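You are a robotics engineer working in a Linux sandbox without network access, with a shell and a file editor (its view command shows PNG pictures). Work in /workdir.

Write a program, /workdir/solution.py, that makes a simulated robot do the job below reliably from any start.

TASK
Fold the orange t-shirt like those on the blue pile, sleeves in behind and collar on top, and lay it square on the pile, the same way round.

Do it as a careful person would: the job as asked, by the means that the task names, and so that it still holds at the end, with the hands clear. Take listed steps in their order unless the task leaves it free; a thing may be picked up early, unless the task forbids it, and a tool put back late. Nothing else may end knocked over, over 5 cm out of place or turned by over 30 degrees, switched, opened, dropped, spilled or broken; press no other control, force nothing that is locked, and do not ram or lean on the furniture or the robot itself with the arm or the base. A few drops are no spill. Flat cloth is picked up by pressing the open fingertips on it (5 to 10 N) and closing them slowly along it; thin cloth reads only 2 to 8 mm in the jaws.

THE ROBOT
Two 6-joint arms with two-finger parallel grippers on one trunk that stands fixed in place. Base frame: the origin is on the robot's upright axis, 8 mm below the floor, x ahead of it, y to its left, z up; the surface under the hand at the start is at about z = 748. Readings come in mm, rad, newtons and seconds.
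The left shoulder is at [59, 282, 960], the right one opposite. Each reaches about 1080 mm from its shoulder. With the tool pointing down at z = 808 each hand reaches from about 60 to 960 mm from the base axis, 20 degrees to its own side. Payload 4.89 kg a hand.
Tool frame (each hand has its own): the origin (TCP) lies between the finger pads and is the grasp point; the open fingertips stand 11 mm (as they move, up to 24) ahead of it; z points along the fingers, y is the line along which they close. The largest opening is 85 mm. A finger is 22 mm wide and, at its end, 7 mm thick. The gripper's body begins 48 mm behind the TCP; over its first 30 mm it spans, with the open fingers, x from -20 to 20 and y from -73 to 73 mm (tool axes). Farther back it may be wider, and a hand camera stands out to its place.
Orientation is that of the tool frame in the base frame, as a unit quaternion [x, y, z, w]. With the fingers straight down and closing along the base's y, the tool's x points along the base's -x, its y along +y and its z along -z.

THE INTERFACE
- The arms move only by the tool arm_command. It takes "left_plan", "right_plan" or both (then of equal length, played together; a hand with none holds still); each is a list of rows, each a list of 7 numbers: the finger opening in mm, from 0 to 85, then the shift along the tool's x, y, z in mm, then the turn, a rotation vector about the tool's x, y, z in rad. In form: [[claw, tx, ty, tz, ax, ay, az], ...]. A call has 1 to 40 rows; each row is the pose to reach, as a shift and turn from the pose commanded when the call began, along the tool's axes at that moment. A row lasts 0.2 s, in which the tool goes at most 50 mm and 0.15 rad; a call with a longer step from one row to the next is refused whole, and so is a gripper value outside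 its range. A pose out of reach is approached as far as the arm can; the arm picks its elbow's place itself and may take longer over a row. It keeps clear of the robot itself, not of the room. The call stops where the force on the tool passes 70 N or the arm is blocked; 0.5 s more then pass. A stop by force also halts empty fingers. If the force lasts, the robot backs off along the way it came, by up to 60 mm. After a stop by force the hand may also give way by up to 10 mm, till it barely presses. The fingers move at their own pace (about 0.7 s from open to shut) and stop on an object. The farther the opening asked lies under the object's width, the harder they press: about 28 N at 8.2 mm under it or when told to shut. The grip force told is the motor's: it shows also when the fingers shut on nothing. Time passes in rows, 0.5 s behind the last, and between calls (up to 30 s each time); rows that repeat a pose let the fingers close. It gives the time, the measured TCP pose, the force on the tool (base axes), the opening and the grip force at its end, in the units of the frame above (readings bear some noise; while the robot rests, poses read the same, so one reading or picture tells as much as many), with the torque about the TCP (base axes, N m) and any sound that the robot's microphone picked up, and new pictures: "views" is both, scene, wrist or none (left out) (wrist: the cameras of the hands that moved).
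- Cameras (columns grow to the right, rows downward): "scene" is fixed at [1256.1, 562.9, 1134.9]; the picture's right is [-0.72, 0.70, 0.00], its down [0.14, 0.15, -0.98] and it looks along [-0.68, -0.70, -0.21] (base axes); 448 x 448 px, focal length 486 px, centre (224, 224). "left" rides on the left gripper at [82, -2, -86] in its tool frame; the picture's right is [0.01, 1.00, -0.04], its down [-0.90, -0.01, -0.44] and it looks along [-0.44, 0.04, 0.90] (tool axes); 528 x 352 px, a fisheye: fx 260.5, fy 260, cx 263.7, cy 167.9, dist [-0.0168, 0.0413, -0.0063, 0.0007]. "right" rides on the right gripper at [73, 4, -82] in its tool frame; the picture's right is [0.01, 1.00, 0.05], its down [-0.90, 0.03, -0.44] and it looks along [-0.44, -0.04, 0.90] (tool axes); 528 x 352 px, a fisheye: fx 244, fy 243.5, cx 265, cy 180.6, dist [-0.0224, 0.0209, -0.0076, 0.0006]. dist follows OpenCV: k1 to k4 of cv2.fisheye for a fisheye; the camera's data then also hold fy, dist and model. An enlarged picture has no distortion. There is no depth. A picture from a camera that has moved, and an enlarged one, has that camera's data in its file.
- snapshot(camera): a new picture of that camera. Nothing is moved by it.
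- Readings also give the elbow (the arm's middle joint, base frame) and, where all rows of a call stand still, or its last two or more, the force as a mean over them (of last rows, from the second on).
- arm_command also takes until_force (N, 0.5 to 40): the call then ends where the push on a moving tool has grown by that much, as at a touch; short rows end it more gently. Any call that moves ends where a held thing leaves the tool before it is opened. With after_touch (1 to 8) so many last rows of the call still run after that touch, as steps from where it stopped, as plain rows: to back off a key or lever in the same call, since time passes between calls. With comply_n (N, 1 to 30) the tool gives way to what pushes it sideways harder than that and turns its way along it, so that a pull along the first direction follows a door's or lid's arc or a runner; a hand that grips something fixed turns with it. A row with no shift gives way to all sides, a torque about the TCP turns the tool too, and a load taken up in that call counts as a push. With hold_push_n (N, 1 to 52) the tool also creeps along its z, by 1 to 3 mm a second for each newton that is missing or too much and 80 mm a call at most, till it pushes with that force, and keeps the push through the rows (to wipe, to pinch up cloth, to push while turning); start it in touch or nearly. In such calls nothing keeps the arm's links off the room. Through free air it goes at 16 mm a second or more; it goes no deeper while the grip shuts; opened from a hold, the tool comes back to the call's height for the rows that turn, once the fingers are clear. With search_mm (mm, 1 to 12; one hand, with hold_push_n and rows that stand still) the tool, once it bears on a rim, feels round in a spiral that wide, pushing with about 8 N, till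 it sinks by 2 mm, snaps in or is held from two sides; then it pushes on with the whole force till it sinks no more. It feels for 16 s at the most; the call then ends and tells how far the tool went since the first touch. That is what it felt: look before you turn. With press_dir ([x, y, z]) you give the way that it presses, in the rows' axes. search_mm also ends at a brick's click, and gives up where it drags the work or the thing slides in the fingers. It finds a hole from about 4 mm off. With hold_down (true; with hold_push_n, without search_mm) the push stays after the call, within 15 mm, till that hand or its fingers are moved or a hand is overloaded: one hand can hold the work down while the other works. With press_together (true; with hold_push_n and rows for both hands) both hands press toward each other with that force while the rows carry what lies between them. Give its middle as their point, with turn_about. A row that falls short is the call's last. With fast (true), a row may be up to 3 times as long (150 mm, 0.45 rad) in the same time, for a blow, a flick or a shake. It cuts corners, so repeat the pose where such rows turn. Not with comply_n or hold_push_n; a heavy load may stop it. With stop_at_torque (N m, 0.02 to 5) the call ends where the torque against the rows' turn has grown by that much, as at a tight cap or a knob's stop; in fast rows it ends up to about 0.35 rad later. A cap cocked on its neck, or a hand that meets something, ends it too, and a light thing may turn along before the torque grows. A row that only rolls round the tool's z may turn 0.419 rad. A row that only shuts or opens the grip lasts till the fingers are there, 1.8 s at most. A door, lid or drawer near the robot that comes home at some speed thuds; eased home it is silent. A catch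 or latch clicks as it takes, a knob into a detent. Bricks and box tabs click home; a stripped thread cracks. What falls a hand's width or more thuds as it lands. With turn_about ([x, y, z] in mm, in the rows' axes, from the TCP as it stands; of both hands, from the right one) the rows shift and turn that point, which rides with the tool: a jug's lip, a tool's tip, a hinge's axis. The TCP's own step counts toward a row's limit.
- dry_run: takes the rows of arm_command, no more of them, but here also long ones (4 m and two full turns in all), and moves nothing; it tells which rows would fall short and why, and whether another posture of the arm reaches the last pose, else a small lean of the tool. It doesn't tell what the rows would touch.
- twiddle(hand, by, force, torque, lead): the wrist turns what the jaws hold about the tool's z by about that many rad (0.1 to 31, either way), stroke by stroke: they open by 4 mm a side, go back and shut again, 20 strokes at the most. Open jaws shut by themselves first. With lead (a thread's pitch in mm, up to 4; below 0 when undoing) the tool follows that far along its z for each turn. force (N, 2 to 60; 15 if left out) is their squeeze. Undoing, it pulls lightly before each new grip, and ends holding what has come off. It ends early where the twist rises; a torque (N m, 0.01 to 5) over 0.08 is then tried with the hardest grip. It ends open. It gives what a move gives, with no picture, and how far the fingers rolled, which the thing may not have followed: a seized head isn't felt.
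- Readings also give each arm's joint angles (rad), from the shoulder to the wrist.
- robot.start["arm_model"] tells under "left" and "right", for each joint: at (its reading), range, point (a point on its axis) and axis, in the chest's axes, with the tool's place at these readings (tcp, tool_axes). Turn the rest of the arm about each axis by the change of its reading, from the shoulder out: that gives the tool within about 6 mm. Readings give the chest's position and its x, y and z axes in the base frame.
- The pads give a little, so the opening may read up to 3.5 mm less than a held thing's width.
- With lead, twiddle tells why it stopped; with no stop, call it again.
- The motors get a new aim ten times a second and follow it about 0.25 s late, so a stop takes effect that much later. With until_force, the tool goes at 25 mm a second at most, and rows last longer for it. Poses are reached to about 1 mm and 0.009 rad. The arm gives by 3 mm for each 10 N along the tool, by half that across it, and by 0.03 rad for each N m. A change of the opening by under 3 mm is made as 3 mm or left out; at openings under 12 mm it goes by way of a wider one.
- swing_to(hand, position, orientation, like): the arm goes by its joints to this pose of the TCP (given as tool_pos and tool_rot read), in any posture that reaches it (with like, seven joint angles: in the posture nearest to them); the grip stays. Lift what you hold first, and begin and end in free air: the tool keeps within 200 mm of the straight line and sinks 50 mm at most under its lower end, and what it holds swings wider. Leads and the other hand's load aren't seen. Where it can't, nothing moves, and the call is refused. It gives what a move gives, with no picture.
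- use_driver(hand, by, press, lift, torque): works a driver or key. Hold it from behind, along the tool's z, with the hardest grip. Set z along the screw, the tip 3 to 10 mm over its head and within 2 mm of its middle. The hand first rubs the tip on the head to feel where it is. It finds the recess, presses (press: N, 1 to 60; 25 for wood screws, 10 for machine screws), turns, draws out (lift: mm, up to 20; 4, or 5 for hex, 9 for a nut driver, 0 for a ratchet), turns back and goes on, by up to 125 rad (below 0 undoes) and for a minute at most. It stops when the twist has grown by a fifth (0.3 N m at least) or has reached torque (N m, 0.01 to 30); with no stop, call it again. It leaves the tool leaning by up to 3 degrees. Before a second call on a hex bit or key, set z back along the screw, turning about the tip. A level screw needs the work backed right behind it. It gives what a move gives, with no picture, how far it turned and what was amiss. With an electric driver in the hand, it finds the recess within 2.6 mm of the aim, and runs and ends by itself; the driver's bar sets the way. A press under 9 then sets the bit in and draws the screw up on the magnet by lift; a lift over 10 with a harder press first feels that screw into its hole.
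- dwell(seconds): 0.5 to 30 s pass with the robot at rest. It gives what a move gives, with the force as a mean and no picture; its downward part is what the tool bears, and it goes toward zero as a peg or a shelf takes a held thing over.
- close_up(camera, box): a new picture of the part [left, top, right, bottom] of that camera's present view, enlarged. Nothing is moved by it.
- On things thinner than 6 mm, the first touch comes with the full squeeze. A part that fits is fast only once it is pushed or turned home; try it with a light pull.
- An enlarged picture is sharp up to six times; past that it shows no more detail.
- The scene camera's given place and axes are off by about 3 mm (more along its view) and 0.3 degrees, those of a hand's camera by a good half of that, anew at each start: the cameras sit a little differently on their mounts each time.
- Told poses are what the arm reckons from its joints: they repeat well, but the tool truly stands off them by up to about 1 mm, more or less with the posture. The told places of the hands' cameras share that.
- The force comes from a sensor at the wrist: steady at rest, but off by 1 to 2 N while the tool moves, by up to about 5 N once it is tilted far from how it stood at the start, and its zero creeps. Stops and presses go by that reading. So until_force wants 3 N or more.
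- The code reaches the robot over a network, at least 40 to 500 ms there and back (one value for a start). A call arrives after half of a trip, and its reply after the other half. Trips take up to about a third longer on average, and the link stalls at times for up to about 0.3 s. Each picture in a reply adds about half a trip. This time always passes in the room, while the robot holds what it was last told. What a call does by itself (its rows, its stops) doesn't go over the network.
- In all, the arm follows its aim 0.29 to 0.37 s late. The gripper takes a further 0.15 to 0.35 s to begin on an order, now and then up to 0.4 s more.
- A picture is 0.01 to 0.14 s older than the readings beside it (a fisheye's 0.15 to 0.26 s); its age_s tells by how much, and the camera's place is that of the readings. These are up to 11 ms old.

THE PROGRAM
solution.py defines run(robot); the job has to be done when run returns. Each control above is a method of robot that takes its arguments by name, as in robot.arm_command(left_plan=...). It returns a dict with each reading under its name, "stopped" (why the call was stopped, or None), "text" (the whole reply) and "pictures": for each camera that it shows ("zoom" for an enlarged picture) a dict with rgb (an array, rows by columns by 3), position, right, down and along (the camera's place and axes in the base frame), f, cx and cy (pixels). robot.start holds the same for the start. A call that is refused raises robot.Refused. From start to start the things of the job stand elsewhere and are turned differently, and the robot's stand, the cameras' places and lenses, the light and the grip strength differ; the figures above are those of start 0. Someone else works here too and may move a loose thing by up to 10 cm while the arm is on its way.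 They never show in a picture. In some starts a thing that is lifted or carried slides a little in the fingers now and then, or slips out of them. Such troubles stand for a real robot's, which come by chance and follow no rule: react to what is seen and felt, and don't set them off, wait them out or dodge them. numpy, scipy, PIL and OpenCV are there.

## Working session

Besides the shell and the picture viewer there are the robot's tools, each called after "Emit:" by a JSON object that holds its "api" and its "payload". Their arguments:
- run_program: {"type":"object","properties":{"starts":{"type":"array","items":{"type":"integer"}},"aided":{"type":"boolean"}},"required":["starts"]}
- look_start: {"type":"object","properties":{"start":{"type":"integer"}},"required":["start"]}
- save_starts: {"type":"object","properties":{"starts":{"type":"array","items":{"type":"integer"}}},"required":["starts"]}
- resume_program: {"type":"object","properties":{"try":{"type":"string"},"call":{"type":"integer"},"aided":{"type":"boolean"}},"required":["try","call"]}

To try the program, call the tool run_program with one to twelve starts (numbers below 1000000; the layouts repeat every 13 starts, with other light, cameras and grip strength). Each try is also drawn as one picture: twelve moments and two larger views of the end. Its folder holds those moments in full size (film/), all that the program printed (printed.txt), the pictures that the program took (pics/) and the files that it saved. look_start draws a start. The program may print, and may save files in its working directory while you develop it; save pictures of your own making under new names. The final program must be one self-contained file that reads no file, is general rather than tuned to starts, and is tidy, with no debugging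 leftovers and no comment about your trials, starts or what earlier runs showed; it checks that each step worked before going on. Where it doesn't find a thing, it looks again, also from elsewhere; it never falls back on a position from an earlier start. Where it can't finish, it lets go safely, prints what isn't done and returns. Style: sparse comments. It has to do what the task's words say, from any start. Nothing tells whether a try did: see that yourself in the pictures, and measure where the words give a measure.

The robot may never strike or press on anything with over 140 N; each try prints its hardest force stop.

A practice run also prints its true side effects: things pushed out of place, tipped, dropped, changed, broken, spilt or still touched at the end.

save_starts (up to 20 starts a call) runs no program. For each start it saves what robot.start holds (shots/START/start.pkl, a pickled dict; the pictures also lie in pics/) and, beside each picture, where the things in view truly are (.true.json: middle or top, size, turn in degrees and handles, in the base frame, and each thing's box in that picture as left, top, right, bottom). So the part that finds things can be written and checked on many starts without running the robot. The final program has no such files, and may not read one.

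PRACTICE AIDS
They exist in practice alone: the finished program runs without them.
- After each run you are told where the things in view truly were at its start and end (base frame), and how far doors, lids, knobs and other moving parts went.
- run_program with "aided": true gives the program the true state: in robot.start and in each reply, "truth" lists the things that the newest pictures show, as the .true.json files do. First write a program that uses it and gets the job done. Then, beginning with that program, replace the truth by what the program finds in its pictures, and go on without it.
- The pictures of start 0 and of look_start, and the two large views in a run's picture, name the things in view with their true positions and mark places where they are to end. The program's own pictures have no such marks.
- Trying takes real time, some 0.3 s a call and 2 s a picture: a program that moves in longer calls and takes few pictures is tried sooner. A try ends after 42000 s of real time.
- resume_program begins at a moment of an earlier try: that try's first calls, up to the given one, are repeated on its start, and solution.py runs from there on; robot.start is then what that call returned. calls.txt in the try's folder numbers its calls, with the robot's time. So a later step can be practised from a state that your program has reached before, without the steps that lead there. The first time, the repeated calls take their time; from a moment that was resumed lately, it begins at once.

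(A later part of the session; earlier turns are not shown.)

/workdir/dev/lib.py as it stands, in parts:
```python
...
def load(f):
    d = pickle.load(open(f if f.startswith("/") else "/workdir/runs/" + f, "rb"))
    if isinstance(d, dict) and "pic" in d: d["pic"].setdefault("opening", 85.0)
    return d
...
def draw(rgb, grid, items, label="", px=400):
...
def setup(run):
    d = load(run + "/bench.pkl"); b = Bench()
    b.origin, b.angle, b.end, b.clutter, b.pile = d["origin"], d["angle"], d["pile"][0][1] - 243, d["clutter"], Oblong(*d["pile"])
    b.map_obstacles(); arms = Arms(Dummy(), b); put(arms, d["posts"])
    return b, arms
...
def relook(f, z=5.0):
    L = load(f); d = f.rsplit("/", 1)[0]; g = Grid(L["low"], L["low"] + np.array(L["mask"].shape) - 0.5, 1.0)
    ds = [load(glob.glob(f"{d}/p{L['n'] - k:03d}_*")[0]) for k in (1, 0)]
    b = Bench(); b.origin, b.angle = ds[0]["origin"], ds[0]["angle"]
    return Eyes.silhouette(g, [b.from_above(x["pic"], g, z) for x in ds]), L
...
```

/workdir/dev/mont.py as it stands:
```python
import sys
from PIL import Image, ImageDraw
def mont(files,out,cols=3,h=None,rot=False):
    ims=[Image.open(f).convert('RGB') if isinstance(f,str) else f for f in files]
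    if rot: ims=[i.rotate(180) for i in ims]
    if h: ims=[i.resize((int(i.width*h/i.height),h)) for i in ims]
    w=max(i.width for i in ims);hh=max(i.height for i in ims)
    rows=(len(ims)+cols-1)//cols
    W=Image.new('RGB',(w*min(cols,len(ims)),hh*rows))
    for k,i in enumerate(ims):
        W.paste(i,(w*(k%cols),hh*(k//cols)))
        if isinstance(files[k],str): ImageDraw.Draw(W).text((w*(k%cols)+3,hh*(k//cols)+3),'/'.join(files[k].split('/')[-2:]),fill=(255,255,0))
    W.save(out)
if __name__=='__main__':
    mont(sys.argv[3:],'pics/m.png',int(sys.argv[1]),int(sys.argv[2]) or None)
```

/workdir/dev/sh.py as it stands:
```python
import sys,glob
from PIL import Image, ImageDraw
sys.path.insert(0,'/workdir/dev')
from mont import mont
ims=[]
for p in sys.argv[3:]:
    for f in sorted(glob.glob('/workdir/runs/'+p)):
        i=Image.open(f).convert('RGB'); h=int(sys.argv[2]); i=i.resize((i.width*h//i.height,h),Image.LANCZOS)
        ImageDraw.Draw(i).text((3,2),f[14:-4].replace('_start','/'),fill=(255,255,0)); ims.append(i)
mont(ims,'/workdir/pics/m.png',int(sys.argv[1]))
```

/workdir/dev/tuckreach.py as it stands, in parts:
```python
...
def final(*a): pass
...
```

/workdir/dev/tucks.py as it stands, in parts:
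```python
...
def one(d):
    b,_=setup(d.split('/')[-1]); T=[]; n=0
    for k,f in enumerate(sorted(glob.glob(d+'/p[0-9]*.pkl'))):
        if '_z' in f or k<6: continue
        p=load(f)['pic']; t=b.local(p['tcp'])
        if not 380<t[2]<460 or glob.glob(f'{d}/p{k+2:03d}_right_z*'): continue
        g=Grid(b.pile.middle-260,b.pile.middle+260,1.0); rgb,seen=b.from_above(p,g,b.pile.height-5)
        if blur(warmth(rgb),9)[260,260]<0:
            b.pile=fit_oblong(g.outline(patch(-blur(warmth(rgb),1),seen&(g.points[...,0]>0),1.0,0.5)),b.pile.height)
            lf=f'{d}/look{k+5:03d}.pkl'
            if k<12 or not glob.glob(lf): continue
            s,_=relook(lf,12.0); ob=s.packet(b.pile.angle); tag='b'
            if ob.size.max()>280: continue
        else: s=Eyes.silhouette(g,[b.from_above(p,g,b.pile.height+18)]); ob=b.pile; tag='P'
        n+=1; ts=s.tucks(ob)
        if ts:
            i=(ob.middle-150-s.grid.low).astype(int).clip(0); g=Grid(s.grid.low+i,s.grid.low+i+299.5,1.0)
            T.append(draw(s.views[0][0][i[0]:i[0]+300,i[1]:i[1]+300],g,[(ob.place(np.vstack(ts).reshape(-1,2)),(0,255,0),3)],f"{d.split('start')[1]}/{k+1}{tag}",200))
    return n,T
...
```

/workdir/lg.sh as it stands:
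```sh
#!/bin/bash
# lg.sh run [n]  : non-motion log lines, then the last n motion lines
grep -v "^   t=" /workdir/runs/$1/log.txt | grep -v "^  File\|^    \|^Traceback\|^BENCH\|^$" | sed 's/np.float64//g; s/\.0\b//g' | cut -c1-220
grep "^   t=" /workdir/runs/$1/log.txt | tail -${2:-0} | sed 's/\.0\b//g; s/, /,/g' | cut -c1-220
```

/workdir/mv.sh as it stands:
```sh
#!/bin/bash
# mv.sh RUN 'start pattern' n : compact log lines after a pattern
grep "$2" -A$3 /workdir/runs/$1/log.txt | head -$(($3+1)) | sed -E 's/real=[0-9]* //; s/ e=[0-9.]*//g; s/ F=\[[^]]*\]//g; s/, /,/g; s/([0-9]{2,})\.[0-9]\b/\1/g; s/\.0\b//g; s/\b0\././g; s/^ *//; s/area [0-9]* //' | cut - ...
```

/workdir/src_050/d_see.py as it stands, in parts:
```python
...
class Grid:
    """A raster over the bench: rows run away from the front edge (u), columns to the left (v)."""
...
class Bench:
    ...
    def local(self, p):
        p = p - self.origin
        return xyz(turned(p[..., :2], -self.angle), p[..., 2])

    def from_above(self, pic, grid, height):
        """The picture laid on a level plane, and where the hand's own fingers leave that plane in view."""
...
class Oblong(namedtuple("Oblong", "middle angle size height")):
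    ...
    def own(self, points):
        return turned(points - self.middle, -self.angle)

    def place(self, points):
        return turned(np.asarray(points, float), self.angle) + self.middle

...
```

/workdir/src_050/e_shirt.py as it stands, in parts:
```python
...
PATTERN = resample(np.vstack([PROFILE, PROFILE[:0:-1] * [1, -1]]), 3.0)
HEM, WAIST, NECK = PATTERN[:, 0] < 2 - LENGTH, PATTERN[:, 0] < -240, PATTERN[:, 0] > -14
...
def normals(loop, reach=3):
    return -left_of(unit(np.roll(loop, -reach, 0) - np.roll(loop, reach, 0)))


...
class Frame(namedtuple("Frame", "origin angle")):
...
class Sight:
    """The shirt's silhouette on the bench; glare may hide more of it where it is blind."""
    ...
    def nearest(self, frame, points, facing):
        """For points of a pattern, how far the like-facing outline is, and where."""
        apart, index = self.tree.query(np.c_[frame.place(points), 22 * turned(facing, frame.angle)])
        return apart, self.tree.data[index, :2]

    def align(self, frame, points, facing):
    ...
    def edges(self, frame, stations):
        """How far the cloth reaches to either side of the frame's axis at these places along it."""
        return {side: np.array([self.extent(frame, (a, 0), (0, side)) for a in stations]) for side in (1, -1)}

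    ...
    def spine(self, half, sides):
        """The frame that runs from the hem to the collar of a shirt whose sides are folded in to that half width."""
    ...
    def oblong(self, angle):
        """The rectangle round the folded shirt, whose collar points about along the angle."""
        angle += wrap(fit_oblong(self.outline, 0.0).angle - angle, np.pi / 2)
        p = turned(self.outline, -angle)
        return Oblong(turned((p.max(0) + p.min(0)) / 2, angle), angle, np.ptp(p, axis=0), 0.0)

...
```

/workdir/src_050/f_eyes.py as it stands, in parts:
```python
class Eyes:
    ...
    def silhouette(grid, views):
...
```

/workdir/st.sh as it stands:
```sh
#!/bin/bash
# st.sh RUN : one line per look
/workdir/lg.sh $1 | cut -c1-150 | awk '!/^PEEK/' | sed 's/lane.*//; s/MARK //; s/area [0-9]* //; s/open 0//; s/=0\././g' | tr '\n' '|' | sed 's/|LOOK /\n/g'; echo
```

Emit:
{"api": "run_program", "payload": {"starts": [1001,180,184,185,186,187,188,189,190,191,194,196], "aided": true}}

```text
start 1001: the program ran to its end; ended at 451 s after 181 calls; force stops 0; side effects: none; picture: runs/050_start1001/film.png
truly, at the start (base frame, mm): orange t-shirt middle [906.0, -282.0, 774.0], its own corners (two of the hem, then the upper outer ends) [[920.0, -295.0, 749.0], [911.0, -229.0, 749.0], [904.0, -187.0, 753.0], [938.0, -375.0, 749.0]], the middle of its top edge [950.0, -176.0, 749.0], 24% lying open; shade ring middle [767.0, 145.0, 757.0], turned 34.0 degrees; folded blue t-shirt middle [751.0, -605.0, 779.0], turned -101.0 degrees
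truly, at the end (base frame, mm): orange t-shirt middle [743.0, -609.0, 801.0], its own corners (two of the hem, then the upper outer ends) [[824.0, -592.0, 800.0], [812.0, -637.0, 801.0], [742.0, -700.0, 787.0], [757.0, -652.0, 813.0]], the middle of its top edge [856.0, -627.0, 791.0], 27% lying open
FINAL far/left [10.  3.] near/right [-0.  4.] size [228. 188.] turn -2 top 30
Done: the folded shirt lies square on the pile.

start 180: the program ran to its end; ended at 476 s after 176 calls; force stops 0; side effects: none; picture: runs/050_start180/film.png
truly, at the start (base frame, mm): orange t-shirt middle [828.0, -228.0, 756.0], its own corners (two of the hem, then the upper outer ends) [[847.0, -231.0, 731.0], [801.0, -182.0, 732.0], [772.0, -152.0, 736.0], [909.0, -286.0, 731.0]], the middle of its top edge [802.0, -116.0, 732.0], 24% lying open; shade ring middle [672.0, 166.0, 739.0], turned 30.0 degrees; shade ring middle [749.0, 166.0, 739.0], turned 0.0 degrees; folded blue t-shirt middle [739.0, -555.0, 761.0], turned -92.0 degrees; folded blue t-shirt middle [750.0, -563.0, 740.0], turned -95.0 degrees; enamel shade middle [738.0, 314.0, 743.0], turned -4.0 degrees; shade ring middle [878.0, 218.0, 739.0], turned -39.0 degrees
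truly, at the end (base frame, mm): orange t-shirt middle [730.0, -565.0, 783.0], its own corners (two of the hem, then the upper outer ends) [[817.0, -529.0, 780.0], [820.0, -592.0, 778.0], [751.0, -586.0, 780.0], [748.0, -489.0, 776.0]], the middle of its top edge [845.0, -592.0, 773.0], 26% lying open; enamel shade middle [695.0, 473.0, 743.0], turned -17.0 degrees
FINAL far/left [ 3. 27.] near/right [2. 3.] size [219. 214.] turn 2 top 33
FINAL far/left [ 6. 11.] near/right [ 1. 18.] size [220. 212.] turn 3 top 34
FINAL far/left [9. 4.] near/right [ 3. 10.] size [225. 195.] turn 4 top 35
Done: the folded shirt lies square on the pile.

start 184: the program ran to its end; ended at 417 s after 163 calls; force stops 0; side effects: none; picture: runs/050_start184/film.png
truly, at the start (base frame, mm): orange t-shirt middle [771.0, 229.0, 768.0], its own corners (two of the hem, then the upper outer ends) [[789.0, 233.0, 744.0], [730.0, 263.0, 744.0], [692.0, 282.0, 748.0], [866.0, 203.0, 743.0]], the middle of its top edge [708.0, 326.0, 744.0], 24% lying open; shade ring middle [449.0, 487.0, 751.0], turned 21.0 degrees; shade ring middle [575.0, 554.0, 751.0], turned 86.0 degrees; shade ring middle [629.0, 621.0, 751.0], turned 16.0 degrees; enamel shade middle [468.0, 665.0, 756.0], turned 78.0 degrees; folded blue t-shirt middle [956.0, -51.0, 774.0], turned -57.0 degrees; folded blue t-shirt middle [969.0, -52.0, 752.0], turned -60.0 degrees
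truly, at the end (base frame, mm): orange t-shirt middle [944.0, -56.0, 796.0], its own corners (two of the hem, then the upper outer ends) [[1007.0, -9.0, 799.0], [1018.0, -49.0, 793.0], [944.0, -14.0, 803.0], [916.0, 15.0, 793.0]], the middle of its top edge [1044.0, -10.0, 790.0], 27% lying open; shade ring middle [449.0, 487.0, 751.0], turned 21.0 degrees; shade ring middle [575.0, 554.0, 751.0], turned 86.0 degrees; enamel shade middle [468.0, 665.0, 756.0], turned 78.0 degrees; shade ring middle [629.0, 621.0, 751.0], turned 16.0 degrees
FINAL far/left [-0. 11.] near/right [2. 5.] size [219. 198.] turn 1 top 34
Done: the folded shirt lies square on the pile.

start 185: the program ran to its end; ended at 465 s after 161 calls; force stops 0; side effects: none; picture: runs/050_start185/film.png
truly, at the start (base frame, mm): orange t-shirt middle [759.0, 43.0, 773.0], its own corners (two of the hem, then the upper outer ends) [[778.0, 43.0, 748.0], [728.0, 87.0, 748.0], [695.0, 114.0, 752.0], [845.0, -5.0, 748.0]], the middle of its top edge [722.0, 152.0, 748.0], 24% lying open; shade ring middle [565.0, 413.0, 756.0], turned 20.0 degrees; folded blue t-shirt middle [845.0, -293.0, 778.0], turned -78.0 degrees; shade ring middle [687.0, 388.0, 756.0], turned -22.0 degrees; folded blue t-shirt middle [857.0, -299.0, 757.0], turned -81.0 degrees; enamel shade middle [648.0, 552.0, 760.0], turned 16.0 degrees; shade ring middle [801.0, 478.0, 756.0], turned -45.0 degrees
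truly, at the end (base frame, mm): orange t-shirt middle [837.0, -305.0, 801.0], its own corners (two of the hem, then the upper outer ends) [[919.0, -262.0, 799.0], [915.0, -313.0, 799.0], [880.0, -377.0, 804.0], [882.0, -341.0, 811.0]], the middle of its top edge [947.0, -277.0, 790.0], 27% lying open; shade ring middle [565.0, 413.0, 756.0], turned 20.0 degrees; enamel shade middle [648.0, 552.0, 760.0], turned 16.0 degrees; shade ring middle [687.0, 388.0, 756.0], turned -22.0 degrees
FINAL far/left [ 4. -1.] near/right [ 0. 11.] size [223. 192.] turn -1 top 38
Done: the folded shirt lies square on the pile.

start 186: the program ran to its end; ended at 493 s after 186 calls; force stops 0; side effects: none; picture: runs/050_start186/film.png
truly, at the start (base frame, mm): orange t-shirt middle [850.0, -173.0, 771.0], its own corners (two of the hem, then the upper outer ends) [[869.0, -177.0, 747.0], [829.0, -124.0, 747.0], [803.0, -90.0, 751.0], [924.0, -239.0, 746.0]], the middle of its top edge [838.0, -58.0, 747.0], 24% lying open; shade ring middle [703.0, 231.0, 754.0], turned 40.0 degrees; shade ring middle [776.0, 200.0, 754.0], turned -41.0 degrees; folded blue t-shirt middle [742.0, -498.0, 777.0], turned -95.0 degrees; enamel shade middle [780.0, 347.0, 758.0], turned 40.0 degrees; folded blue t-shirt middle [752.0, -506.0, 755.0], turned -97.0 degrees
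truly, at the end (base frame, mm): orange t-shirt middle [731.0, -497.0, 800.0], its own corners (two of the hem, then the upper outer ends) [[807.0, -475.0, 796.0], [804.0, -531.0, 797.0], [765.0, -474.0, 796.0], [748.0, -411.0, 795.0]], the middle of its top edge [840.0, -526.0, 789.0], 28% lying open
FINAL far/left [ 3. 17.] near/right [ 3. 17.] size [224. 217.] turn -1 top 35
FINAL far/left [4. 7.] near/right [ 3. 10.] size [225. 201.] turn 1 top 36
Not quite done: the folded shirt lies on the pile, but its collar is off the middle.

start 187: the program ran to its end; ended at 409 s after 151 calls; force stops 0; side effects: none; picture: runs/050_start187/film.png
truly, at the start (base frame, mm): orange t-shirt middle [846.0, -219.0, 767.0], its own corners (two of the hem, then the upper outer ends) [[856.0, -235.0, 742.0], [865.0, -169.0, 743.0], [870.0, -127.0, 747.0], [853.0, -317.0, 742.0]], the middle of its top edge [917.0, -128.0, 743.0], 24% lying open; folded blue t-shirt middle [679.0, -598.0, 772.0], turned -103.0 degrees; folded blue t-shirt middle [688.0, -608.0, 751.0], turned -106.0 degrees; shade ring middle [749.0, 100.0, 750.0], turned -4.0 degrees; enamel shade middle [822.0, 249.0, 754.0], turned -7.0 degrees
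truly, at the end (base frame, mm): orange t-shirt middle [667.0, -594.0, 795.0], its own corners (two of the hem, then the upper outer ends) [[748.0, -597.0, 788.0], [733.0, -643.0, 784.0], [678.0, -625.0, 792.0], [687.0, -548.0, 792.0]], the middle of its top edge [764.0, -635.0, 784.0], 26% lying open; folded blue t-shirt middle [679.0, -598.0, 772.0], turned -103.0 degrees
FINAL far/left [-3.  3.] near/right [2. 9.] size [218. 197.] turn -0 top 35
Done: the folded shirt lies square on the pile.

start 188: the program ran to its end; ended at 397 s after 143 calls; force stops 0; side effects: none; picture: runs/050_start188/film.png
truly, at the start (base frame, mm): orange t-shirt middle [749.0, 13.0, 767.0], its own corners (two of the hem, then the upper outer ends) [[763.0, 0.0, 743.0], [752.0, 66.0, 743.0], [744.0, 107.0, 747.0], [785.0, -79.0, 742.0]], the middle of its top edge [789.0, 120.0, 743.0], 24% lying open; folded blue t-shirt middle [714.0, -375.0, 773.0], turned -98.0 degrees; shade ring middle [713.0, 406.0, 750.0], turned 23.0 degrees; folded blue t-shirt middle [724.0, -384.0, 751.0], turned -100.0 degrees; shade ring middle [788.0, 353.0, 750.0], turned 18.0 degrees; enamel shade middle [790.0, 490.0, 755.0], turned -9.0 degrees; shade ring middle [863.0, 375.0, 750.0], turned 17.0 degrees
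truly, at the end (base frame, mm): orange t-shirt middle [703.0, -375.0, 795.0], its own corners (two of the hem, then the upper outer ends) [[792.0, -360.0, 789.0], [763.0, -413.0, 786.0], [757.0, -359.0, 800.0], [710.0, -286.0, 791.0]], the middle of its top edge [796.0, -393.0, 785.0], 26% lying open; folded blue t-shirt middle [714.0, -375.0, 773.0], turned -98.0 degrees
FINAL far/left [-6.  2.] near/right [-2. 12.] size [209. 197.] turn -1 top 35
Done: the folded shirt lies square on the pile.

start 189: the program ran to its end; ended at 398 s after 161 calls; force stops 0; side effects: none; picture: runs/050_start189/film.png
truly, at the start (base frame, mm): orange t-shirt middle [786.0, 75.0, 775.0], its own corners (two of the hem, then the upper outer ends) [[804.0, 70.0, 750.0], [767.0, 125.0, 750.0], [742.0, 160.0, 754.0], [857.0, 7.0, 750.0]], the middle of its top edge [778.0, 190.0, 750.0], 24% lying open; folded blue t-shirt middle [834.0, -314.0, 780.0], turned -82.0 degrees; shade ring middle [641.0, 442.0, 758.0], turned -38.0 degrees; shade ring middle [721.0, 385.0, 758.0], turned 4.0 degrees; folded blue t-shirt middle [845.0, -320.0, 759.0], turned -85.0 degrees; enamel shade middle [697.0, 543.0, 762.0], turned 50.0 degrees; shade ring middle [827.0, 419.0, 758.0], turned 1.0 degrees
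truly, at the end (base frame, mm): orange t-shirt middle [828.0, -320.0, 802.0], its own corners (two of the hem, then the upper outer ends) [[906.0, -298.0, 800.0], [899.0, -344.0, 800.0], [863.0, -260.0, 800.0], [875.0, -355.0, 807.0]], the middle of its top edge [944.0, -308.0, 792.0], 28% lying open; shade ring middle [641.0, 442.0, 758.0], turned -38.0 degrees; enamel shade middle [697.0, 543.0, 762.0], turned 50.0 degrees
FINAL far/left [ 9. -3.] near/right [1. 6.] size [228. 189.] turn -0 top 34
Done: the folded shirt lies square on the pile.

start 190: the program ran to its end; ended at 411 s after 161 calls; force stops 0; side effects: none; picture: runs/050_start190/film.png
truly, at the start (base frame, mm): orange t-shirt middle [782.0, -23.0, 759.0], its own corners (two of the hem, then the upper outer ends) [[798.0, -33.0, 734.0], [774.0, 30.0, 735.0], [758.0, 69.0, 739.0], [835.0, -106.0, 734.0]], the middle of its top edge [800.0, 90.0, 735.0], 24% lying open; shade ring middle [622.0, 357.0, 742.0], turned 18.0 degrees; shade ring middle [708.0, 350.0, 742.0], turned -30.0 degrees; shade ring middle [804.0, 399.0, 742.0], turned -23.0 degrees; enamel shade middle [617.0, 502.0, 746.0], turned 47.0 degrees; light bar middle [780.0, 670.0, 772.0], turned -74.0 degrees; enamel shade middle [618.0, 684.0, 746.0], turned -31.0 degrees; folded blue t-shirt middle [866.0, -331.0, 764.0], turned -78.0 degrees; folded blue t-shirt middle [878.0, -336.0, 743.0], turned -81.0 degrees
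truly, at the end (base frame, mm): orange t-shirt middle [860.0, -336.0, 787.0], its own corners (two of the hem, then the upper outer ends) [[937.0, -294.0, 786.0], [938.0, -345.0, 788.0], [908.0, -377.0, 784.0], [904.0, -372.0, 796.0]], the middle of its top edge [966.0, -309.0, 778.0], 26% lying open; enamel shade middle [617.0, 502.0, 746.0], turned 47.0 degrees; shade ring middle [622.0, 357.0, 742.0], turned 18.0 degrees
FINAL far/left [ 5. -1.] near/right [-2.  1.] size [220. 184.] turn 1 top 35
Done: the folded shirt lies square on the pile.

start 191: the program ran to its end; ended at 508 s after 190 calls; force stops 0; side effects: none; picture: runs/050_start191/film.png
truly, at the start (base frame, mm): orange t-shirt middle [767.0, 367.0, 761.0], its own corners (two of the hem, then the upper outer ends) [[786.0, 367.0, 736.0], [734.0, 408.0, 736.0], [700.0, 434.0, 740.0], [856.0, 323.0, 736.0]], the middle of its top edge [725.0, 474.0, 736.0], 24% lying open; shade ring middle [439.0, 594.0, 744.0], turned -26.0 degrees; shade ring middle [506.0, 643.0, 744.0], turned 59.0 degrees; shade ring middle [564.0, 694.0, 744.0], turned 1.0 degrees; enamel shade middle [376.0, 749.0, 748.0], turned 24.0 degrees
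truly, at the end (base frame, mm): orange t-shirt middle [883.0, 42.0, 789.0], its own corners (two of the hem, then the upper outer ends) [[939.0, 113.0, 789.0], [963.0, 60.0, 787.0], [872.0, 112.0, 797.0], [874.0, 102.0, 786.0]], the middle of its top edge [993.0, 85.0, 779.0], 27% lying open; shade ring middle [439.0, 594.0, 744.0], turned -26.0 degrees; shade ring middle [506.0, 643.0, 744.0], turned 59.0 degrees; shade ring middle [564.0, 694.0, 744.0], turned 1.0 degrees; enamel shade middle [376.0, 749.0, 748.0], turned 24.0 degrees
FINAL far/left [ 1. 11.] near/right [11.  2.] size [227. 189.] turn 3 top 34
Not quite done: the folded shirt lies on the pile, but its collar is off the middle.

start 194: the program ran to its end; ended at 457 s after 180 calls; force stops 0; side effects: none; picture: runs/050_start194/film.png
truly, at the start (base frame, mm): orange t-shirt middle [913.0, -240.0, 761.0], its own corners (two of the hem, then the upper outer ends) [[928.0, -253.0, 737.0], [914.0, -187.0, 737.0], [905.0, -146.0, 741.0], [951.0, -331.0, 736.0]], the middle of its top edge [950.0, -132.0, 737.0], 24% lying open; folded blue t-shirt middle [745.0, -614.0, 767.0], turned -99.0 degrees; folded blue t-shirt middle [754.0, -624.0, 745.0], turned -101.0 degrees; shade ring middle [720.0, 101.0, 744.0], turned -57.0 degrees; shade ring middle [838.0, 65.0, 744.0], turned -21.0 degrees; enamel shade middle [830.0, 182.0, 748.0], turned 2.0 degrees
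truly, at the end (base frame, mm): orange t-shirt middle [725.0, -613.0, 789.0], its own corners (two of the hem, then the upper outer ends) [[814.0, -587.0, 787.0], [795.0, -658.0, 783.0], [768.0, -594.0, 790.0], [692.0, -636.0, 790.0]], the middle of its top edge [828.0, -619.0, 781.0], 27% lying open
FINAL far/left [-8.  8.] near/right [8. 7.] size [220. 198.] turn 4 top 31
Done: the folded shirt lies square on the pile.

start 196: the program ran to its end; ended at 425 s after 155 calls; force stops 0; side effects: none; picture: runs/050_start196/film.png
truly, at the start (base frame, mm): orange t-shirt middle [824.0, -247.0, 760.0], its own corners (two of the hem, then the upper outer ends) [[830.0, -265.0, 736.0], [852.0, -202.0, 736.0], [864.0, -162.0, 740.0], [811.0, -345.0, 736.0]], the middle of its top edge [910.0, -172.0, 736.0], 24% lying open; folded blue t-shirt middle [591.0, -539.0, 766.0], turned -130.0 degrees; folded blue t-shirt middle [594.0, -552.0, 745.0], turned -133.0 degrees
truly, at the end (base frame, mm): orange t-shirt middle [586.0, -535.0, 789.0], its own corners (two of the hem, then the upper outer ends) [[668.0, -570.0, 785.0], [627.0, -609.0, 785.0], [640.0, -544.0, 796.0], [634.0, -468.0, 790.0]], the middle of its top edge [665.0, -616.0, 779.0], 28% lying open; folded blue t-shirt middle [591.0, -539.0, 766.0], turned -130.0 degrees; folded blue t-shirt middle [594.0, -552.0, 745.0], turned -133.0 degrees
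FINAL far/left [7. 8.] near/right [-2. 11.] size [220. 202.] turn -2 top 36
Done: the folded shirt lies square on the pile.
```

```bash
cd /workdir; python3 dev/sh.py 6 300 '050*/final.png' && echo ok
```

```text
ok
```

View /workdir/pics/m.png

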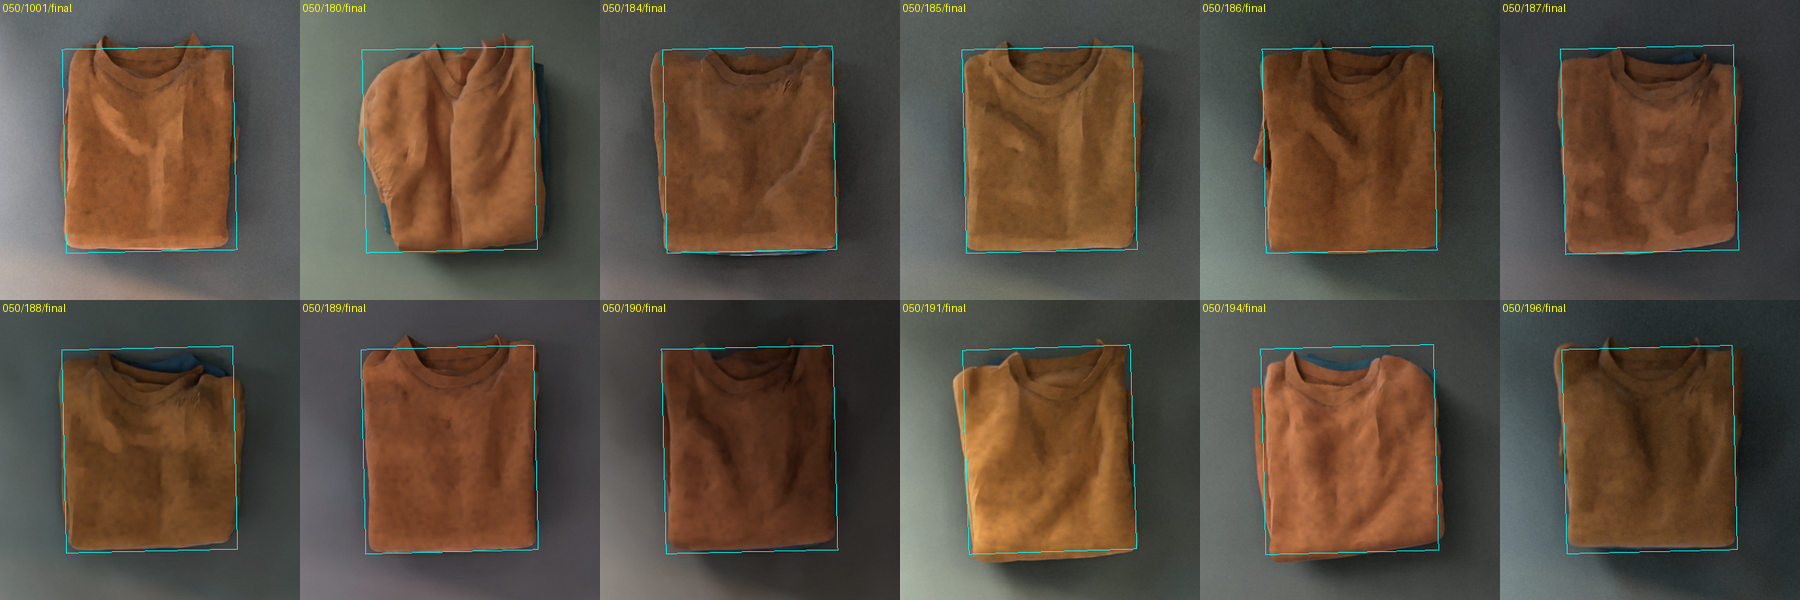

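```bash
cd /workdir; cat dev/ends.py; python3 dev/ends.py '050*' | cut -c1-200; python3 dev/ends.py '043*' | cut -c1-200
```

```text
import pickle,glob,sys,numpy as np
for pat in sys.argv[1].split(','):
  for r in sorted(glob.glob('/workdir/runs/'+pat)):
    fs=sorted(glob.glob(r+'/p*.pkl'))
    if not fs or not glob.glob(r+'/final.png'): continue
    d=pickle.load(open(fs[-1],'rb'))
    o=[t for t in d['truth'] if t['name'].startswith('orange')]
    if not o: continue
    o=o[0]; b=max((t for t in d['truth'] if 'blue' in t['name']),key=lambda t:t['centre'][2])
    a=np.radians(b['yaw']+90); R=np.array([[np.cos(a),np.sin(a)],[-np.sin(a),np.cos(a)]])
    f=lambda p:(np.array(p)[...,:2]-b['centre'][:2])@R.T
    n=f(o['neck']); h=f(o['own_corners'][:2]); c=f(o['corners'])
    print(r[-12:],'size',b['size'][:2],'neck',n.round(),'z',o['neck'][2]-b['foot_top_z'][1],'hem',h.round().astype(int).tolist(),'over',round(n[0]+13-h[:,0].mean()),'ctr',f(o['centre']).round(),'corners',c.round().astype(int).tolist(),'top',o['top_z']-b['foot_top_z'][1], o['lies_open'])
50_start1001 size [189.0, 229.0] neck [107.  -2.] z 2.0 hem [[69, 27], [66, -20]] over 53 ctr [-7. -5.] corners [[109, 74], [-104, 90], [-104, -82], [101, -90]] top 31.0 0.27
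050_start180 size [189.0, 229.0] neck [104. -12.] z 1.0 hem [[75, 50], [79, -13]] over 40 ctr [-11.  13.] corners [[76, 101], [-111, 79], [-102, -76], [107, -71]] top 34.0 0.26
050_start184 size [189.0, 229.0] neck [ 96. -14.] z 6.0 hem [[66, 7], [53, -32]] over 50 ctr [-13.   2.] corners [[90, 97], [-110, 92], [-110, -92], [97, -91]] top 33.0 0.27
050_start185 size [189.0, 229.0] neck [103.  -6.] z 1.0 hem [[79, 15], [64, -34]] over 45 ctr [-10. -10.] corners [[89, 83], [-106, 87], [-107, -86], [93, -100]] top 36.0 0.27
050_start186 size [189.0, 229.0] neck [100. -19.] z 2.0 hem [[63, 29], [65, -27]] over 49 ctr [-11.   0.] corners [[90, 91], [-110, 83], [-104, -93], [94, -97]] top 36.0 0.28
050_start187 size [189.0, 229.0] neck [ 91. -17.] z 1.0 hem [[67, 16], [63, -32]] over 39 ctr [-13.   1.] corners [[90, 89], [-107, 87], [-99, -87], [80, -99]] top 35.0 0.26
050_start188 size [189.0, 229.0] neck [84. -6.] z 2.0 hem [[75, 26], [54, -31]] over 32 ctr [-11.  -2.] corners [[92, 89], [-106, 82], [-96, -89], [71, -93]] top 34.0 0.26
050_start189 size [189.0, 229.0] neck [110.  -9.] z 2.0 hem [[74, 6], [60, -39]] over 56 ctr [-7. -5.] corners [[93, 84], [-108, 84], [-105, -89], [106, -95]] top 33.0 0.28
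050_start190 size [189.0, 229.0] neck [102.   1.] z 3.0 hem [[77, 21], [68, -29]] over 43 ctr [-7. -4.] corners [[99, 89], [-106, 84], [-99, -89], [94, -84]] top 34.0 0.26
050_start191 size [189.0, 229.0] neck [ 98. -18.] z 3.0 hem [[68, 34], [60, -23]] over 48 ctr [-18.   4.] corners [[71, 100], [-119, 83], [-113, -90], [107, -75]] top 35.0 0.27
050_start194 size [189.0, 229.0] neck [83.  8.] z 4.0 hem [[64, 37], [56, -36]] over 36 ctr [-20.  -2.] corners [[89, 83], [-119, 81], [-97, -99], [89, -66]] top 31.0 0.27
050_start196 size [189.0, 229.0] neck [106. -11.] z 3.0 hem [[79, 26], [73, -30]] over 43 ctr [-6. -0.] corners [[104, 90], [-105, 86], [-108, -89], [95, -101]] top 36.0 0.28
043_start159 size [189.0, 229.0] neck [109.  -4.] z 3.0 hem [[64, 16], [60, -41]] over 60 ctr [-11.  -4.] corners [[85, 89], [-119, 80], [-103, -95], [109, -85]] top 34.0 0.28
043_start160 size [189.0, 229.0] neck [100.  -9.] z 7.0 hem [[52, 15], [59, -27]] over 58 ctr [-16.  -7.] corners [[84, 79], [-124, 75], [-105, -99], [106, -90]] top 38.0 0.28
043_start161 size [189.0, 229.0] neck [77. -5.] z 1.0 hem [[71, 29], [60, -9]] over 24 ctr [-13.  -5.] corners [[95, 89], [-112, 77], [-98, -95], [84, -92]] top 37.0 0.26
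043_start162 size [189.0, 229.0] neck [101.  -6.] z 4.0 hem [[67, 30], [50, -37]] over 56 ctr [-14.  -5.] corners [[93, 86], [-118, 77], [-111, -95], [93, -96]] top 40.0 0.28
043_start163 size [189.0, 229.0] neck [105. -10.] z 2.0 hem [[65, -5], [65, -46]] over 53 ctr [-13. -12.] corners [[86, 76], [-114, 76], [-108, -98], [99, -94]] top 35.0 0.27
043_start164 size [189.0, 229.0] neck [100.  -6.] z 1.0 hem [[63, 18], [69, -33]] over 47 ctr [-16.  -7.] corners [[71, 92], [-123, 76], [-103, -98], [105, -87]] top 35.0 0.27
043_start165 size [189.0, 229.0] neck [108. -12.] z 3.0 hem [[63, 12], [59, -27]] over 60 ctr [-13.   1.] corners [[93, 85], [-113, 86], [-108, -92], [107, -84]] top 34.0 0.27
043_start166 size [189.0, 229.0] neck [ 95. -17.] z 4.0 hem [[60, 24], [58, -27]] over 50 ctr [-13.  -3.] corners [[91, 84], [-109, 88], [-101, -86], [92, -99]] top 38.0 0.27
043_start167 size [189.0, 229.0] neck [ 97. -37.] z 1.0 hem [[77, 24], [77, -44]] over 33 ctr [ -9. -16.] corners [[-103, 85], [-104, -106], [99, -109], [89, 74]] top 35.0 0.28
043_start168 size [189.0, 229.0] neck [ 99. -11.] z 2.0 hem [[67, 4], [73, -53]] over 42 ctr [-8. -8.] corners [[105, 84], [-107, 85], [-95, -100], [97, -97]] top 37.0 0.27
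043_start169 size [189.0, 229.0] neck [99.  2.] z 2.0 hem [[78, 13], [62, -22]] over 42 ctr [-13.  -9.] corners [[101, 76], [-108, 73], [-100, -98], [87, -90]] top 39.0 0.25
043_start170 size [189.0, 229.0] neck [ 90. -21.] z 2.0 hem [[63, 20], [48, -41]] over 48 ctr [-13.  -0.] corners [[-107, 93], [-117, -71], [78, -105], [102, 93]] top 44.0 0.28
```

```bash
cd /workdir; ./st.sh 050_start180 | tail -5 | cut -c1-330; python3 - <<'E'
exec(open('/workdir/dev/lib.py').read())
d='/workdir/runs/050_start180'; T=[]
for f in sorted(glob.glob(d+'/look*.pkl'))[-3:]:
    s,L=relook(f,12.0); T.append(draw(s.views[1][0][:520,140:660],Grid(s.grid.low+[0,140],s.grid.low+[519.5,659.5],1.0),[(s.outline,(0,255,0),1)],f[-7:],300))
T+=[Image.open(f).convert('RGB').resize((300,300)) for f in sorted(glob.glob(d+'/fin0*.png'))+sorted(glob.glob('/workdir/runs/050_start186/fin0*.png'))]
mont(T,'/workdir/pics/m.png',4)
E
grep -n "LOOK\|MARK bite" runs/050_start180/log.txt | tail -2 | cut -c1-60; ./mv.sh 050_start180 'MARK bite' 12 | cut -c1-200
```

```text
24 .89 top 23 |m.74 h=1.00 s.88 n.07 t=12|side
28 .65 top 37 |[-15,-17,-18,-18,-19][(84.5)]|side
32 .49 top 51 |[2,0,-12,-18,-19][(83.5),(106.5)]|half|drift [-23.  12.]
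38 .24 top 52 |[222. 186.] -0.06 0.88
43 .25 top 51 |{}|[226. 183.] -0.03|bite 45|FINAL far/left [ 3. 27.] near/right [2. 3.] size [219. 214.] turn 2 top 33|tuck|FINAL far/left [ 6. 11.] near/right [ 1. 18.] size [220. 212.] turn 3 top 34|tuck|FINAL far/left [9. 4.] near/right [ 3. 10.] size [225. 195.] turn 4 top 35|{}|
96:LOOK 43 area 37190.0 open 0.25 top 51 lane 52.0 [[300, 59
100:MARK bite 45
MARK bite 45
t=324 n=21 l: [-185,665,329] y=.59 ln=[0,0] o=85 r: [217,-15,-1.5] y=-.03 ln=[.01,.21] o=53 
t=327 n=6 l: [-185,665,329] y=.59 ln=[0,0] o=85 r: [218,7.4,.5] y=-.03 ln=[.01,.21] o=8.9 
t=328 n=1 l: [-185,665,329] y=.59 ln=[0,0] o=85 r: [218,7.4,.5] y=-.03 ln=[.01,.21] o=8.9 
t=329 n=3 l: [-185,665,329] y=.59 ln=[0,0] o=85 r: [218,7.4,35] y=-.03 ln=[.01,.21] o=8.4 
t=333 n=16 l: [-186,665,329] y=.59 ln=[0,0] o=85 r: [199,-200,135] y=-.08 ln=[0,0] o=8.4 
t=337 n=19 l: [-185,665,329] y=.59 ln=[-0,-0] o=85 r: [183,-399,56] y=-.08 ln=[0,0] o=8.4 
t=339 n=1 l: [-185,665,329] y=.59 ln=[-0,-0] o=85 r: [183,-399,56] y=-.08 ln=[0,0] o=40 
t=341 n=4 l: [-185,665,329] y=.59 ln=[0,-0] o=85 r: [182,-418,146] y=-.08 ln=[0,-0] o=40 
t=351 n=40 l: [-185,665,330] y=.59 ln=[0,0] o=85 r: [264,-381,61] y=.02 ln=[-0,0] o=45 
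t=359 n=40 l: [-185,665,330] y=.59 ln=[0,0] o=85 r: [117,-296,71] y=.02 ln=[-0,0] o=45 
t=361 n=6 l: [-185,665,329] y=.59 ln=[-0,-0] o=85 r: [117,-296,151] y=.02 ln=[0,0] o=45 
t=363 n=6 l: [-185,666,330] y=.59 ln=[-0,-0] o=85 r: [202,-338,400] y=.00 ln=[0,-0] o=85 
```

View /workdir/pics/m.png

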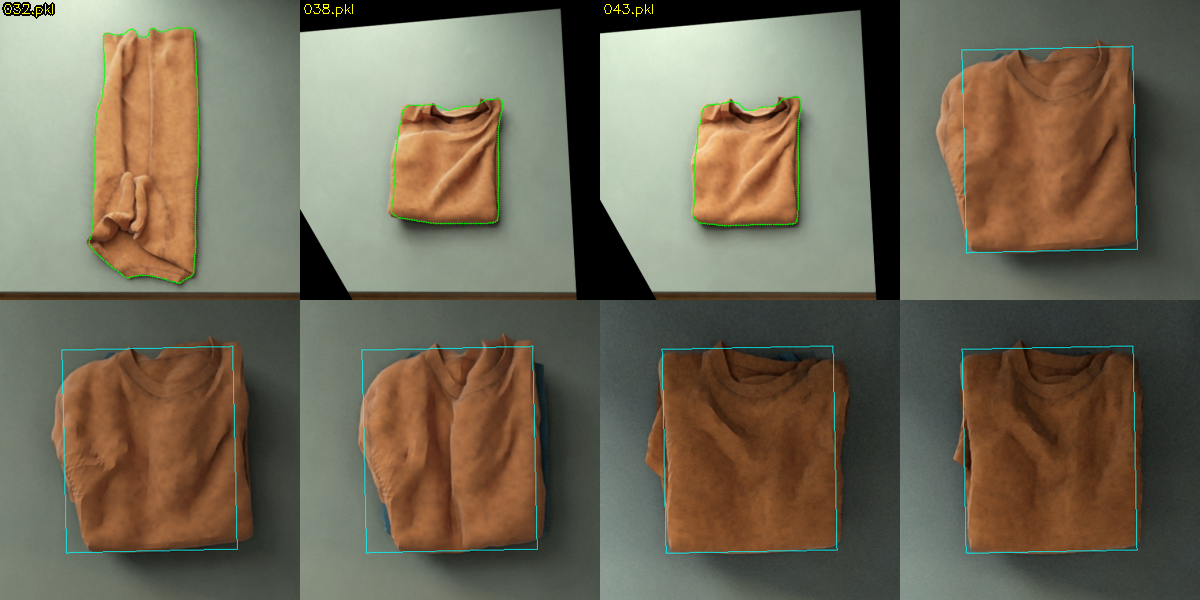

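```bash
cd /workdir; cat > dev/collars.py <<'E'
exec(open('/workdir/dev/lib.py').read())
from multiprocessing import Pool
cv2.setNumThreads(1)
def S(L): return Sight(Grid(L['low'],L['low']+np.array(L['mask'].shape)-0.5,1.0),L['mask'])
def one(d):
    b,_=setup(d.split('/')[-1]); fs=sorted(glob.glob(d+'/look*.pkl')); txt=lambda f:(load(f.replace('look','mark'))[1] if glob.glob(f.replace('look','mark')) else '')
    r=[d.split('start')[1]]; hs=[f for f in fs if 'half' in txt(f)]
    if not hs or not glob.glob(d+'/final.png'): return None
    L=load(hs[-1]); s=S(L); fr=s.spine(91.,[1,-1]); e=s.edges(fr,[-70,-120,-200]); n=fr.own(L['truth'][4,:2])[1]
    r+=['strip L',(e[-1]+n).round().astype(int),'R',(e[1]-n).round().astype(int)]; v=[*(e[-1]+n),*(e[1]-n)]
    L=load(fs[-1]); s=S(L); ob=s.oblong(0.0); x=ob.own(L['truth'][4,:2])[1]; r+=['bench',round(x)]; v.append(x)
    P=load(sorted(glob.glob(d+'/p[0-9]*.pkl'))[-3]); g=Grid(b.pile.middle-260,b.pile.middle+260,1.0); s=Eyes.silhouette(g,[b.from_above(P['pic'],g,b.pile.height+18)]); ob=s.oblong(0.0)
    t=[o for o in P['truth'] if o['name'].startswith('or')][0]; x=ob.own(b.local(np.array(t['neck'],float))[:2])[1]; v.append(x)
    neck=PATTERN[NECK],normals(PATTERN)[NECK]
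    c=min((s.align(Frame(ob.place([ob.size[0]/2,k]),ob.angle),*neck) for k in range(-40,41,10)),key=lambda f:s.nearest(f,*neck)[0].mean())
    r+=['pile',round(x),'seen',round(ob.own(c.origin)[1]),'res',round(s.nearest(c,*neck)[0].mean(),1),'fill',round(s.area/ob.size.prod(),3)]
    return r,v
R=[x for x in Pool(2).map(one,[d for p in sys.argv[1].split(',') for d in sorted(glob.glob('/workdir/runs/'+p))]) if x]
for r,_ in R: print(*r)
print(np.mean([v for _,v in R],0).round(1),np.std([v for _,v in R],0).round(1))
E
python3 dev/collars.py '043*,050*'
```

```text
159 strip L [90 89 89] R [85 83 86] bench 8 pile -5 seen -10 res 6.4 fill 0.945
160 strip L [94 96 99] R [83 81 81] bench -2 pile -8 seen -6 res 3.7 fill 0.937
161 strip L [82 79 78] R [101  98  97] bench 8 pile -4 seen -5 res 5.8 fill 0.866
162 strip L [84 85 86] R [91 87 85] bench 10 pile 2 seen 1 res 4.0 fill 0.908
163 strip L [91 89 89] R [86 86 87] bench 3 pile 0 seen -4 res 4.2 fill 0.937
164 strip L [102 100  99] R [79 78 80] bench -7 pile -10 seen -11 res 4.2 fill 0.942
165 strip L [99 95 94] R [75 77 80] bench 1 pile -7 seen -8 res 2.8 fill 0.914
166 strip L [97 96 96] R [84 83 82] bench 1 pile -9 seen -9 res 3.7 fill 0.915
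167 strip L [102 103 101] R [82 81 84] bench -18 pile -20 seen -20 res 6.0 fill 0.918
168 strip L [91 89 88] R [93 94 93] bench 0 pile 0 seen -6 res 3.7 fill 0.908
169 strip L [75 76 76] R [96 92 91] bench 20 pile 12 seen 6 res 2.5 fill 0.904
170 strip L [89 90 90] R [95 93 90] bench 2 pile -11 seen -15 res 3.0 fill 0.865
1001 strip L [86 84 85] R [92 89 88] bench 10 pile 5 seen 5 res 2.9 fill 0.892
180 strip L [114 107 104] R [73 73 77] bench -25 pile -36 seen -9 res 6.6 fill 0.855
184 strip L [93 93 92] R [86 88 88] bench -2 pile -11 seen -17 res 4.5 fill 0.925
185 strip L [93 93 92] R [93 90 88] bench 2 pile 4 seen 4 res 2.2 fill 0.923
186 strip L [99 98 98] R [85 84 84] bench -3 pile -19 seen -23 res 3.6 fill 0.883
187 strip L [105 103  99] R [80 78 79] bench -6 pile -11 seen -17 res 3.1 fill 0.881
188 strip L [84 83 80] R [99 97 97] bench 12 pile 3 seen -3 res 3.2 fill 0.878
189 strip L [103 102 106] R [78 74 68] bench 4 pile -1 seen -3 res 3.2 fill 0.931
190 strip L [91 88 87] R [88 90 92] bench 7 pile 1 seen 3 res 5.2 fill 0.932
191 strip L [100  97  93] R [65 68 75] bench -8 pile -26 seen -23 res 3.2 fill 0.908
194 strip L [74 80 88] R [93 92 91] bench -2 pile 5 seen -2 res 4.3 fill 0.882
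196 strip L [87 87 84] R [86 85 84] bench 6 pile -6 seen -11 res 5.1 fill 0.908
[92.7 91.7 91.4 86.2 85.1 85.3  0.8 -6.3] [ 9.5  8.3  7.9  8.6  7.8  6.9  9.3 10.7]
```

```bash
cd /workdir; cat > dev/firsts.py <<'E'
exec(open('/workdir/dev/lib.py').read())
from multiprocessing import Pool
cv2.setNumThreads(1)
def S(L): return Sight(Grid(L['low'],L['low']+np.array(L['mask'].shape)-0.5,1.0),L['mask'])
def one(d):
    fs=sorted(glob.glob(d+'/look*.pkl')); M=lambda f:(load(f.replace('look','mark')) if glob.glob(f.replace('look','mark')) else ([],''))
    hs=[f for f in fs if 'half' in M(f)[1]]
    if not hs: return None
    ss=[f for f in fs if 'side' in M(f)[1] and f<hs[0]][-2:]
    L=load(ss[0]); s=S(L); fr=s.spine(91.,[]); P=fr.own(M(ss[0])[0][-1][0][:,:2]); k=0 if P[0,0]>P[2,0] else 2
    side=int(np.sign(P[k,1])); n0=side*fr.own(L['truth'][4,:2])[1]; grip=abs(P[k,1])
    L=load(ss[1]); s=S(L); fr=s.spine(91.,[side]); n1=side*fr.own(L['truth'][4,:2])[1]; e1=s.edges(fr,[-70])[side][0]-n1
    P=fr.own(M(ss[1])[0][-1][0][:,:2]); k=0 if P[0,0]>P[2,0] else 2; g2=abs(P[k,1])
    L=load(hs[0]); s=S(L); fr=s.spine(91.,[1,-1]); n2=side*fr.own(L['truth'][4,:2])[1]; e=s.edges(fr,[-70])
    return [int(d.split('start')[1]),side,grip,n0,e1,n1,g2,e[side][0]-n2,e[-side][0]+n2,n2]
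R=np.array([x for x in Pool(2).map(one,[d for p in sys.argv[1].split(',') for d in sorted(glob.glob('/workdir/runs/'+p))]) if x])
np.set_printoptions(suppress=True,linewidth=150); np.save('/tmp/firsts.npy',R)
print('start side grip1 n0 first n1 grip2 first second n2')
for s in (1,-1): print(s,(R[:,1]==s).sum(),R[R[:,1]==s,2:].mean(0).round(1),R[R[:,1]==s,2:].std(0).round(1))
print(np.corrcoef(R[:,2:].T).round(2))
print(R[np.argsort(-abs(R[:,7]-R[:,8]))][:10].round().astype(int))
E
python3 dev/firsts.py '043*,049*,050*'
```

```text
start side grip1 n0 first n1 grip2 first second n2
1 22 [211.6   5.3  84.8   4.2 201.9  85.1  93.2   2.2] [16.2  8.6  9.8  8.2 27.9  9.7 10.2  4.5]
-1 14 [206.9  -0.5  95.8   3.7 219.8  96.   85.9   1.3] [19.6  5.6  9.7  7.   6.8  9.1  5.8  2.3]
[[ 1.    0.04 -0.45  0.39 -0.02 -0.5   0.37 -0.01]
 [ 0.04  1.   -0.68  0.36 -0.56 -0.7   0.74  0.15]
 [-0.45 -0.68  1.   -0.56  0.28  0.99 -0.84 -0.12]
 [ 0.39  0.36 -0.56  1.    0.02 -0.54  0.57  0.19]
 [-0.02 -0.56  0.28  0.02  1.    0.3  -0.52 -0.08]
 [-0.5  -0.7   0.99 -0.54  0.3   1.   -0.83 -0.14]
 [ 0.37  0.74 -0.84  0.57 -0.52 -0.83  1.    0.25]
 [-0.01  0.15 -0.12  0.19 -0.08 -0.14  0.25  1.  ]]
[[1009   -1  176  -17  119  -18  218  120   74    5]
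 [ 180    1  200   20   72    9  159   73  114    7]
 [ 191    1  235    7   65   10  219   65  100   -5]
 [ 180    1  204   18   70    2  161   72  104   -1]
 [ 183    1  224    0   70   13  223   72   99   10]
 [ 171    1  219   22   81   11  158   80  106   11]
 [ 187    1  209   18   79    2  159   80  105    0]
 [ 189   -1  200    4  106    4  210  103   78   -1]
 [ 164   -1  170    4  100    4  222  102   79    0]
 [1004   -1  221   -4  108    1  201  105   82   -2]]
```

```bash
cd /workdir; cat > dev/spines.py <<'E'
exec(open('/workdir/dev/lib.py').read())
from multiprocessing import Pool
cv2.setNumThreads(1)
def S(L): return Sight(Grid(L['low'],L['low']+np.array(L['mask'].shape)-0.5,1.0),L['mask'])
def one(d):
    fs=sorted(glob.glob(d+'/look*.pkl')); M=lambda f:(load(f.replace('look','mark')) if glob.glob(f.replace('look','mark')) else ([],''))
    hs=[f for f in fs if 'half' in M(f)[1]]
    if not hs: return None
    ss=[f for f in fs if 'side' in M(f)[1] and f<hs[0]][-2:]; out=[]; sides=[]
    for f in ss+hs[:1]:
        L=load(f); s=S(L); fr=s.spine(91.,sides); t=L['truth'][4,:2]; r=[fr.own(t)[1]]
        for X in (60,83,110):
            top=~WAIST&(abs(PATTERN[:,1])<X); pf=PATTERN[top],normals(PATTERN)[top]
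            c=min((s.align(Frame(fr.place([0,b]),fr.angle),*pf) for b in (-20,0,20)),key=lambda f:np.minimum(s.nearest(f,*pf)[0],15).mean())
            r.append(fr.own(t)[1]-fr.own(c.place([-15,0]))[1])
        out.append(r)
        if not sides:
            P=fr.own(M(f)[0][-1][0][:,:2]); sides=[int(np.sign(P[0,1]))]
        else: sides=[1,-1]
    return out
R=np.array([x for x in Pool(2).map(one,[d for p in sys.argv[1].split(',') for d in sorted(glob.glob('/workdir/runs/'+p))]) if x])
print(len(R)); print('mean',R.mean(0).round(1).tolist()); print('std',R.std(0).round(1).tolist()); print('max',abs(R).max(0).round().tolist())
E
python3 dev/spines.py '041*,043*,049*,050*'
```

```text
47
mean [[4.2, 1.2, 3.8, 0.6], [1.5, 0.3, 0.2, -1.4], [1.1, -0.3, 0.7, -0.5]]
std [[7.5, 7.7, 6.1, 5.0], [10.5, 9.8, 7.2, 7.4], [3.9, 4.7, 3.8, 3.7]]
max [[22.0, 25.0, 18.0, 13.0], [33.0, 39.0, 40.0, 34.0], [11.0, 19.0, 10.0, 10.0]]
```

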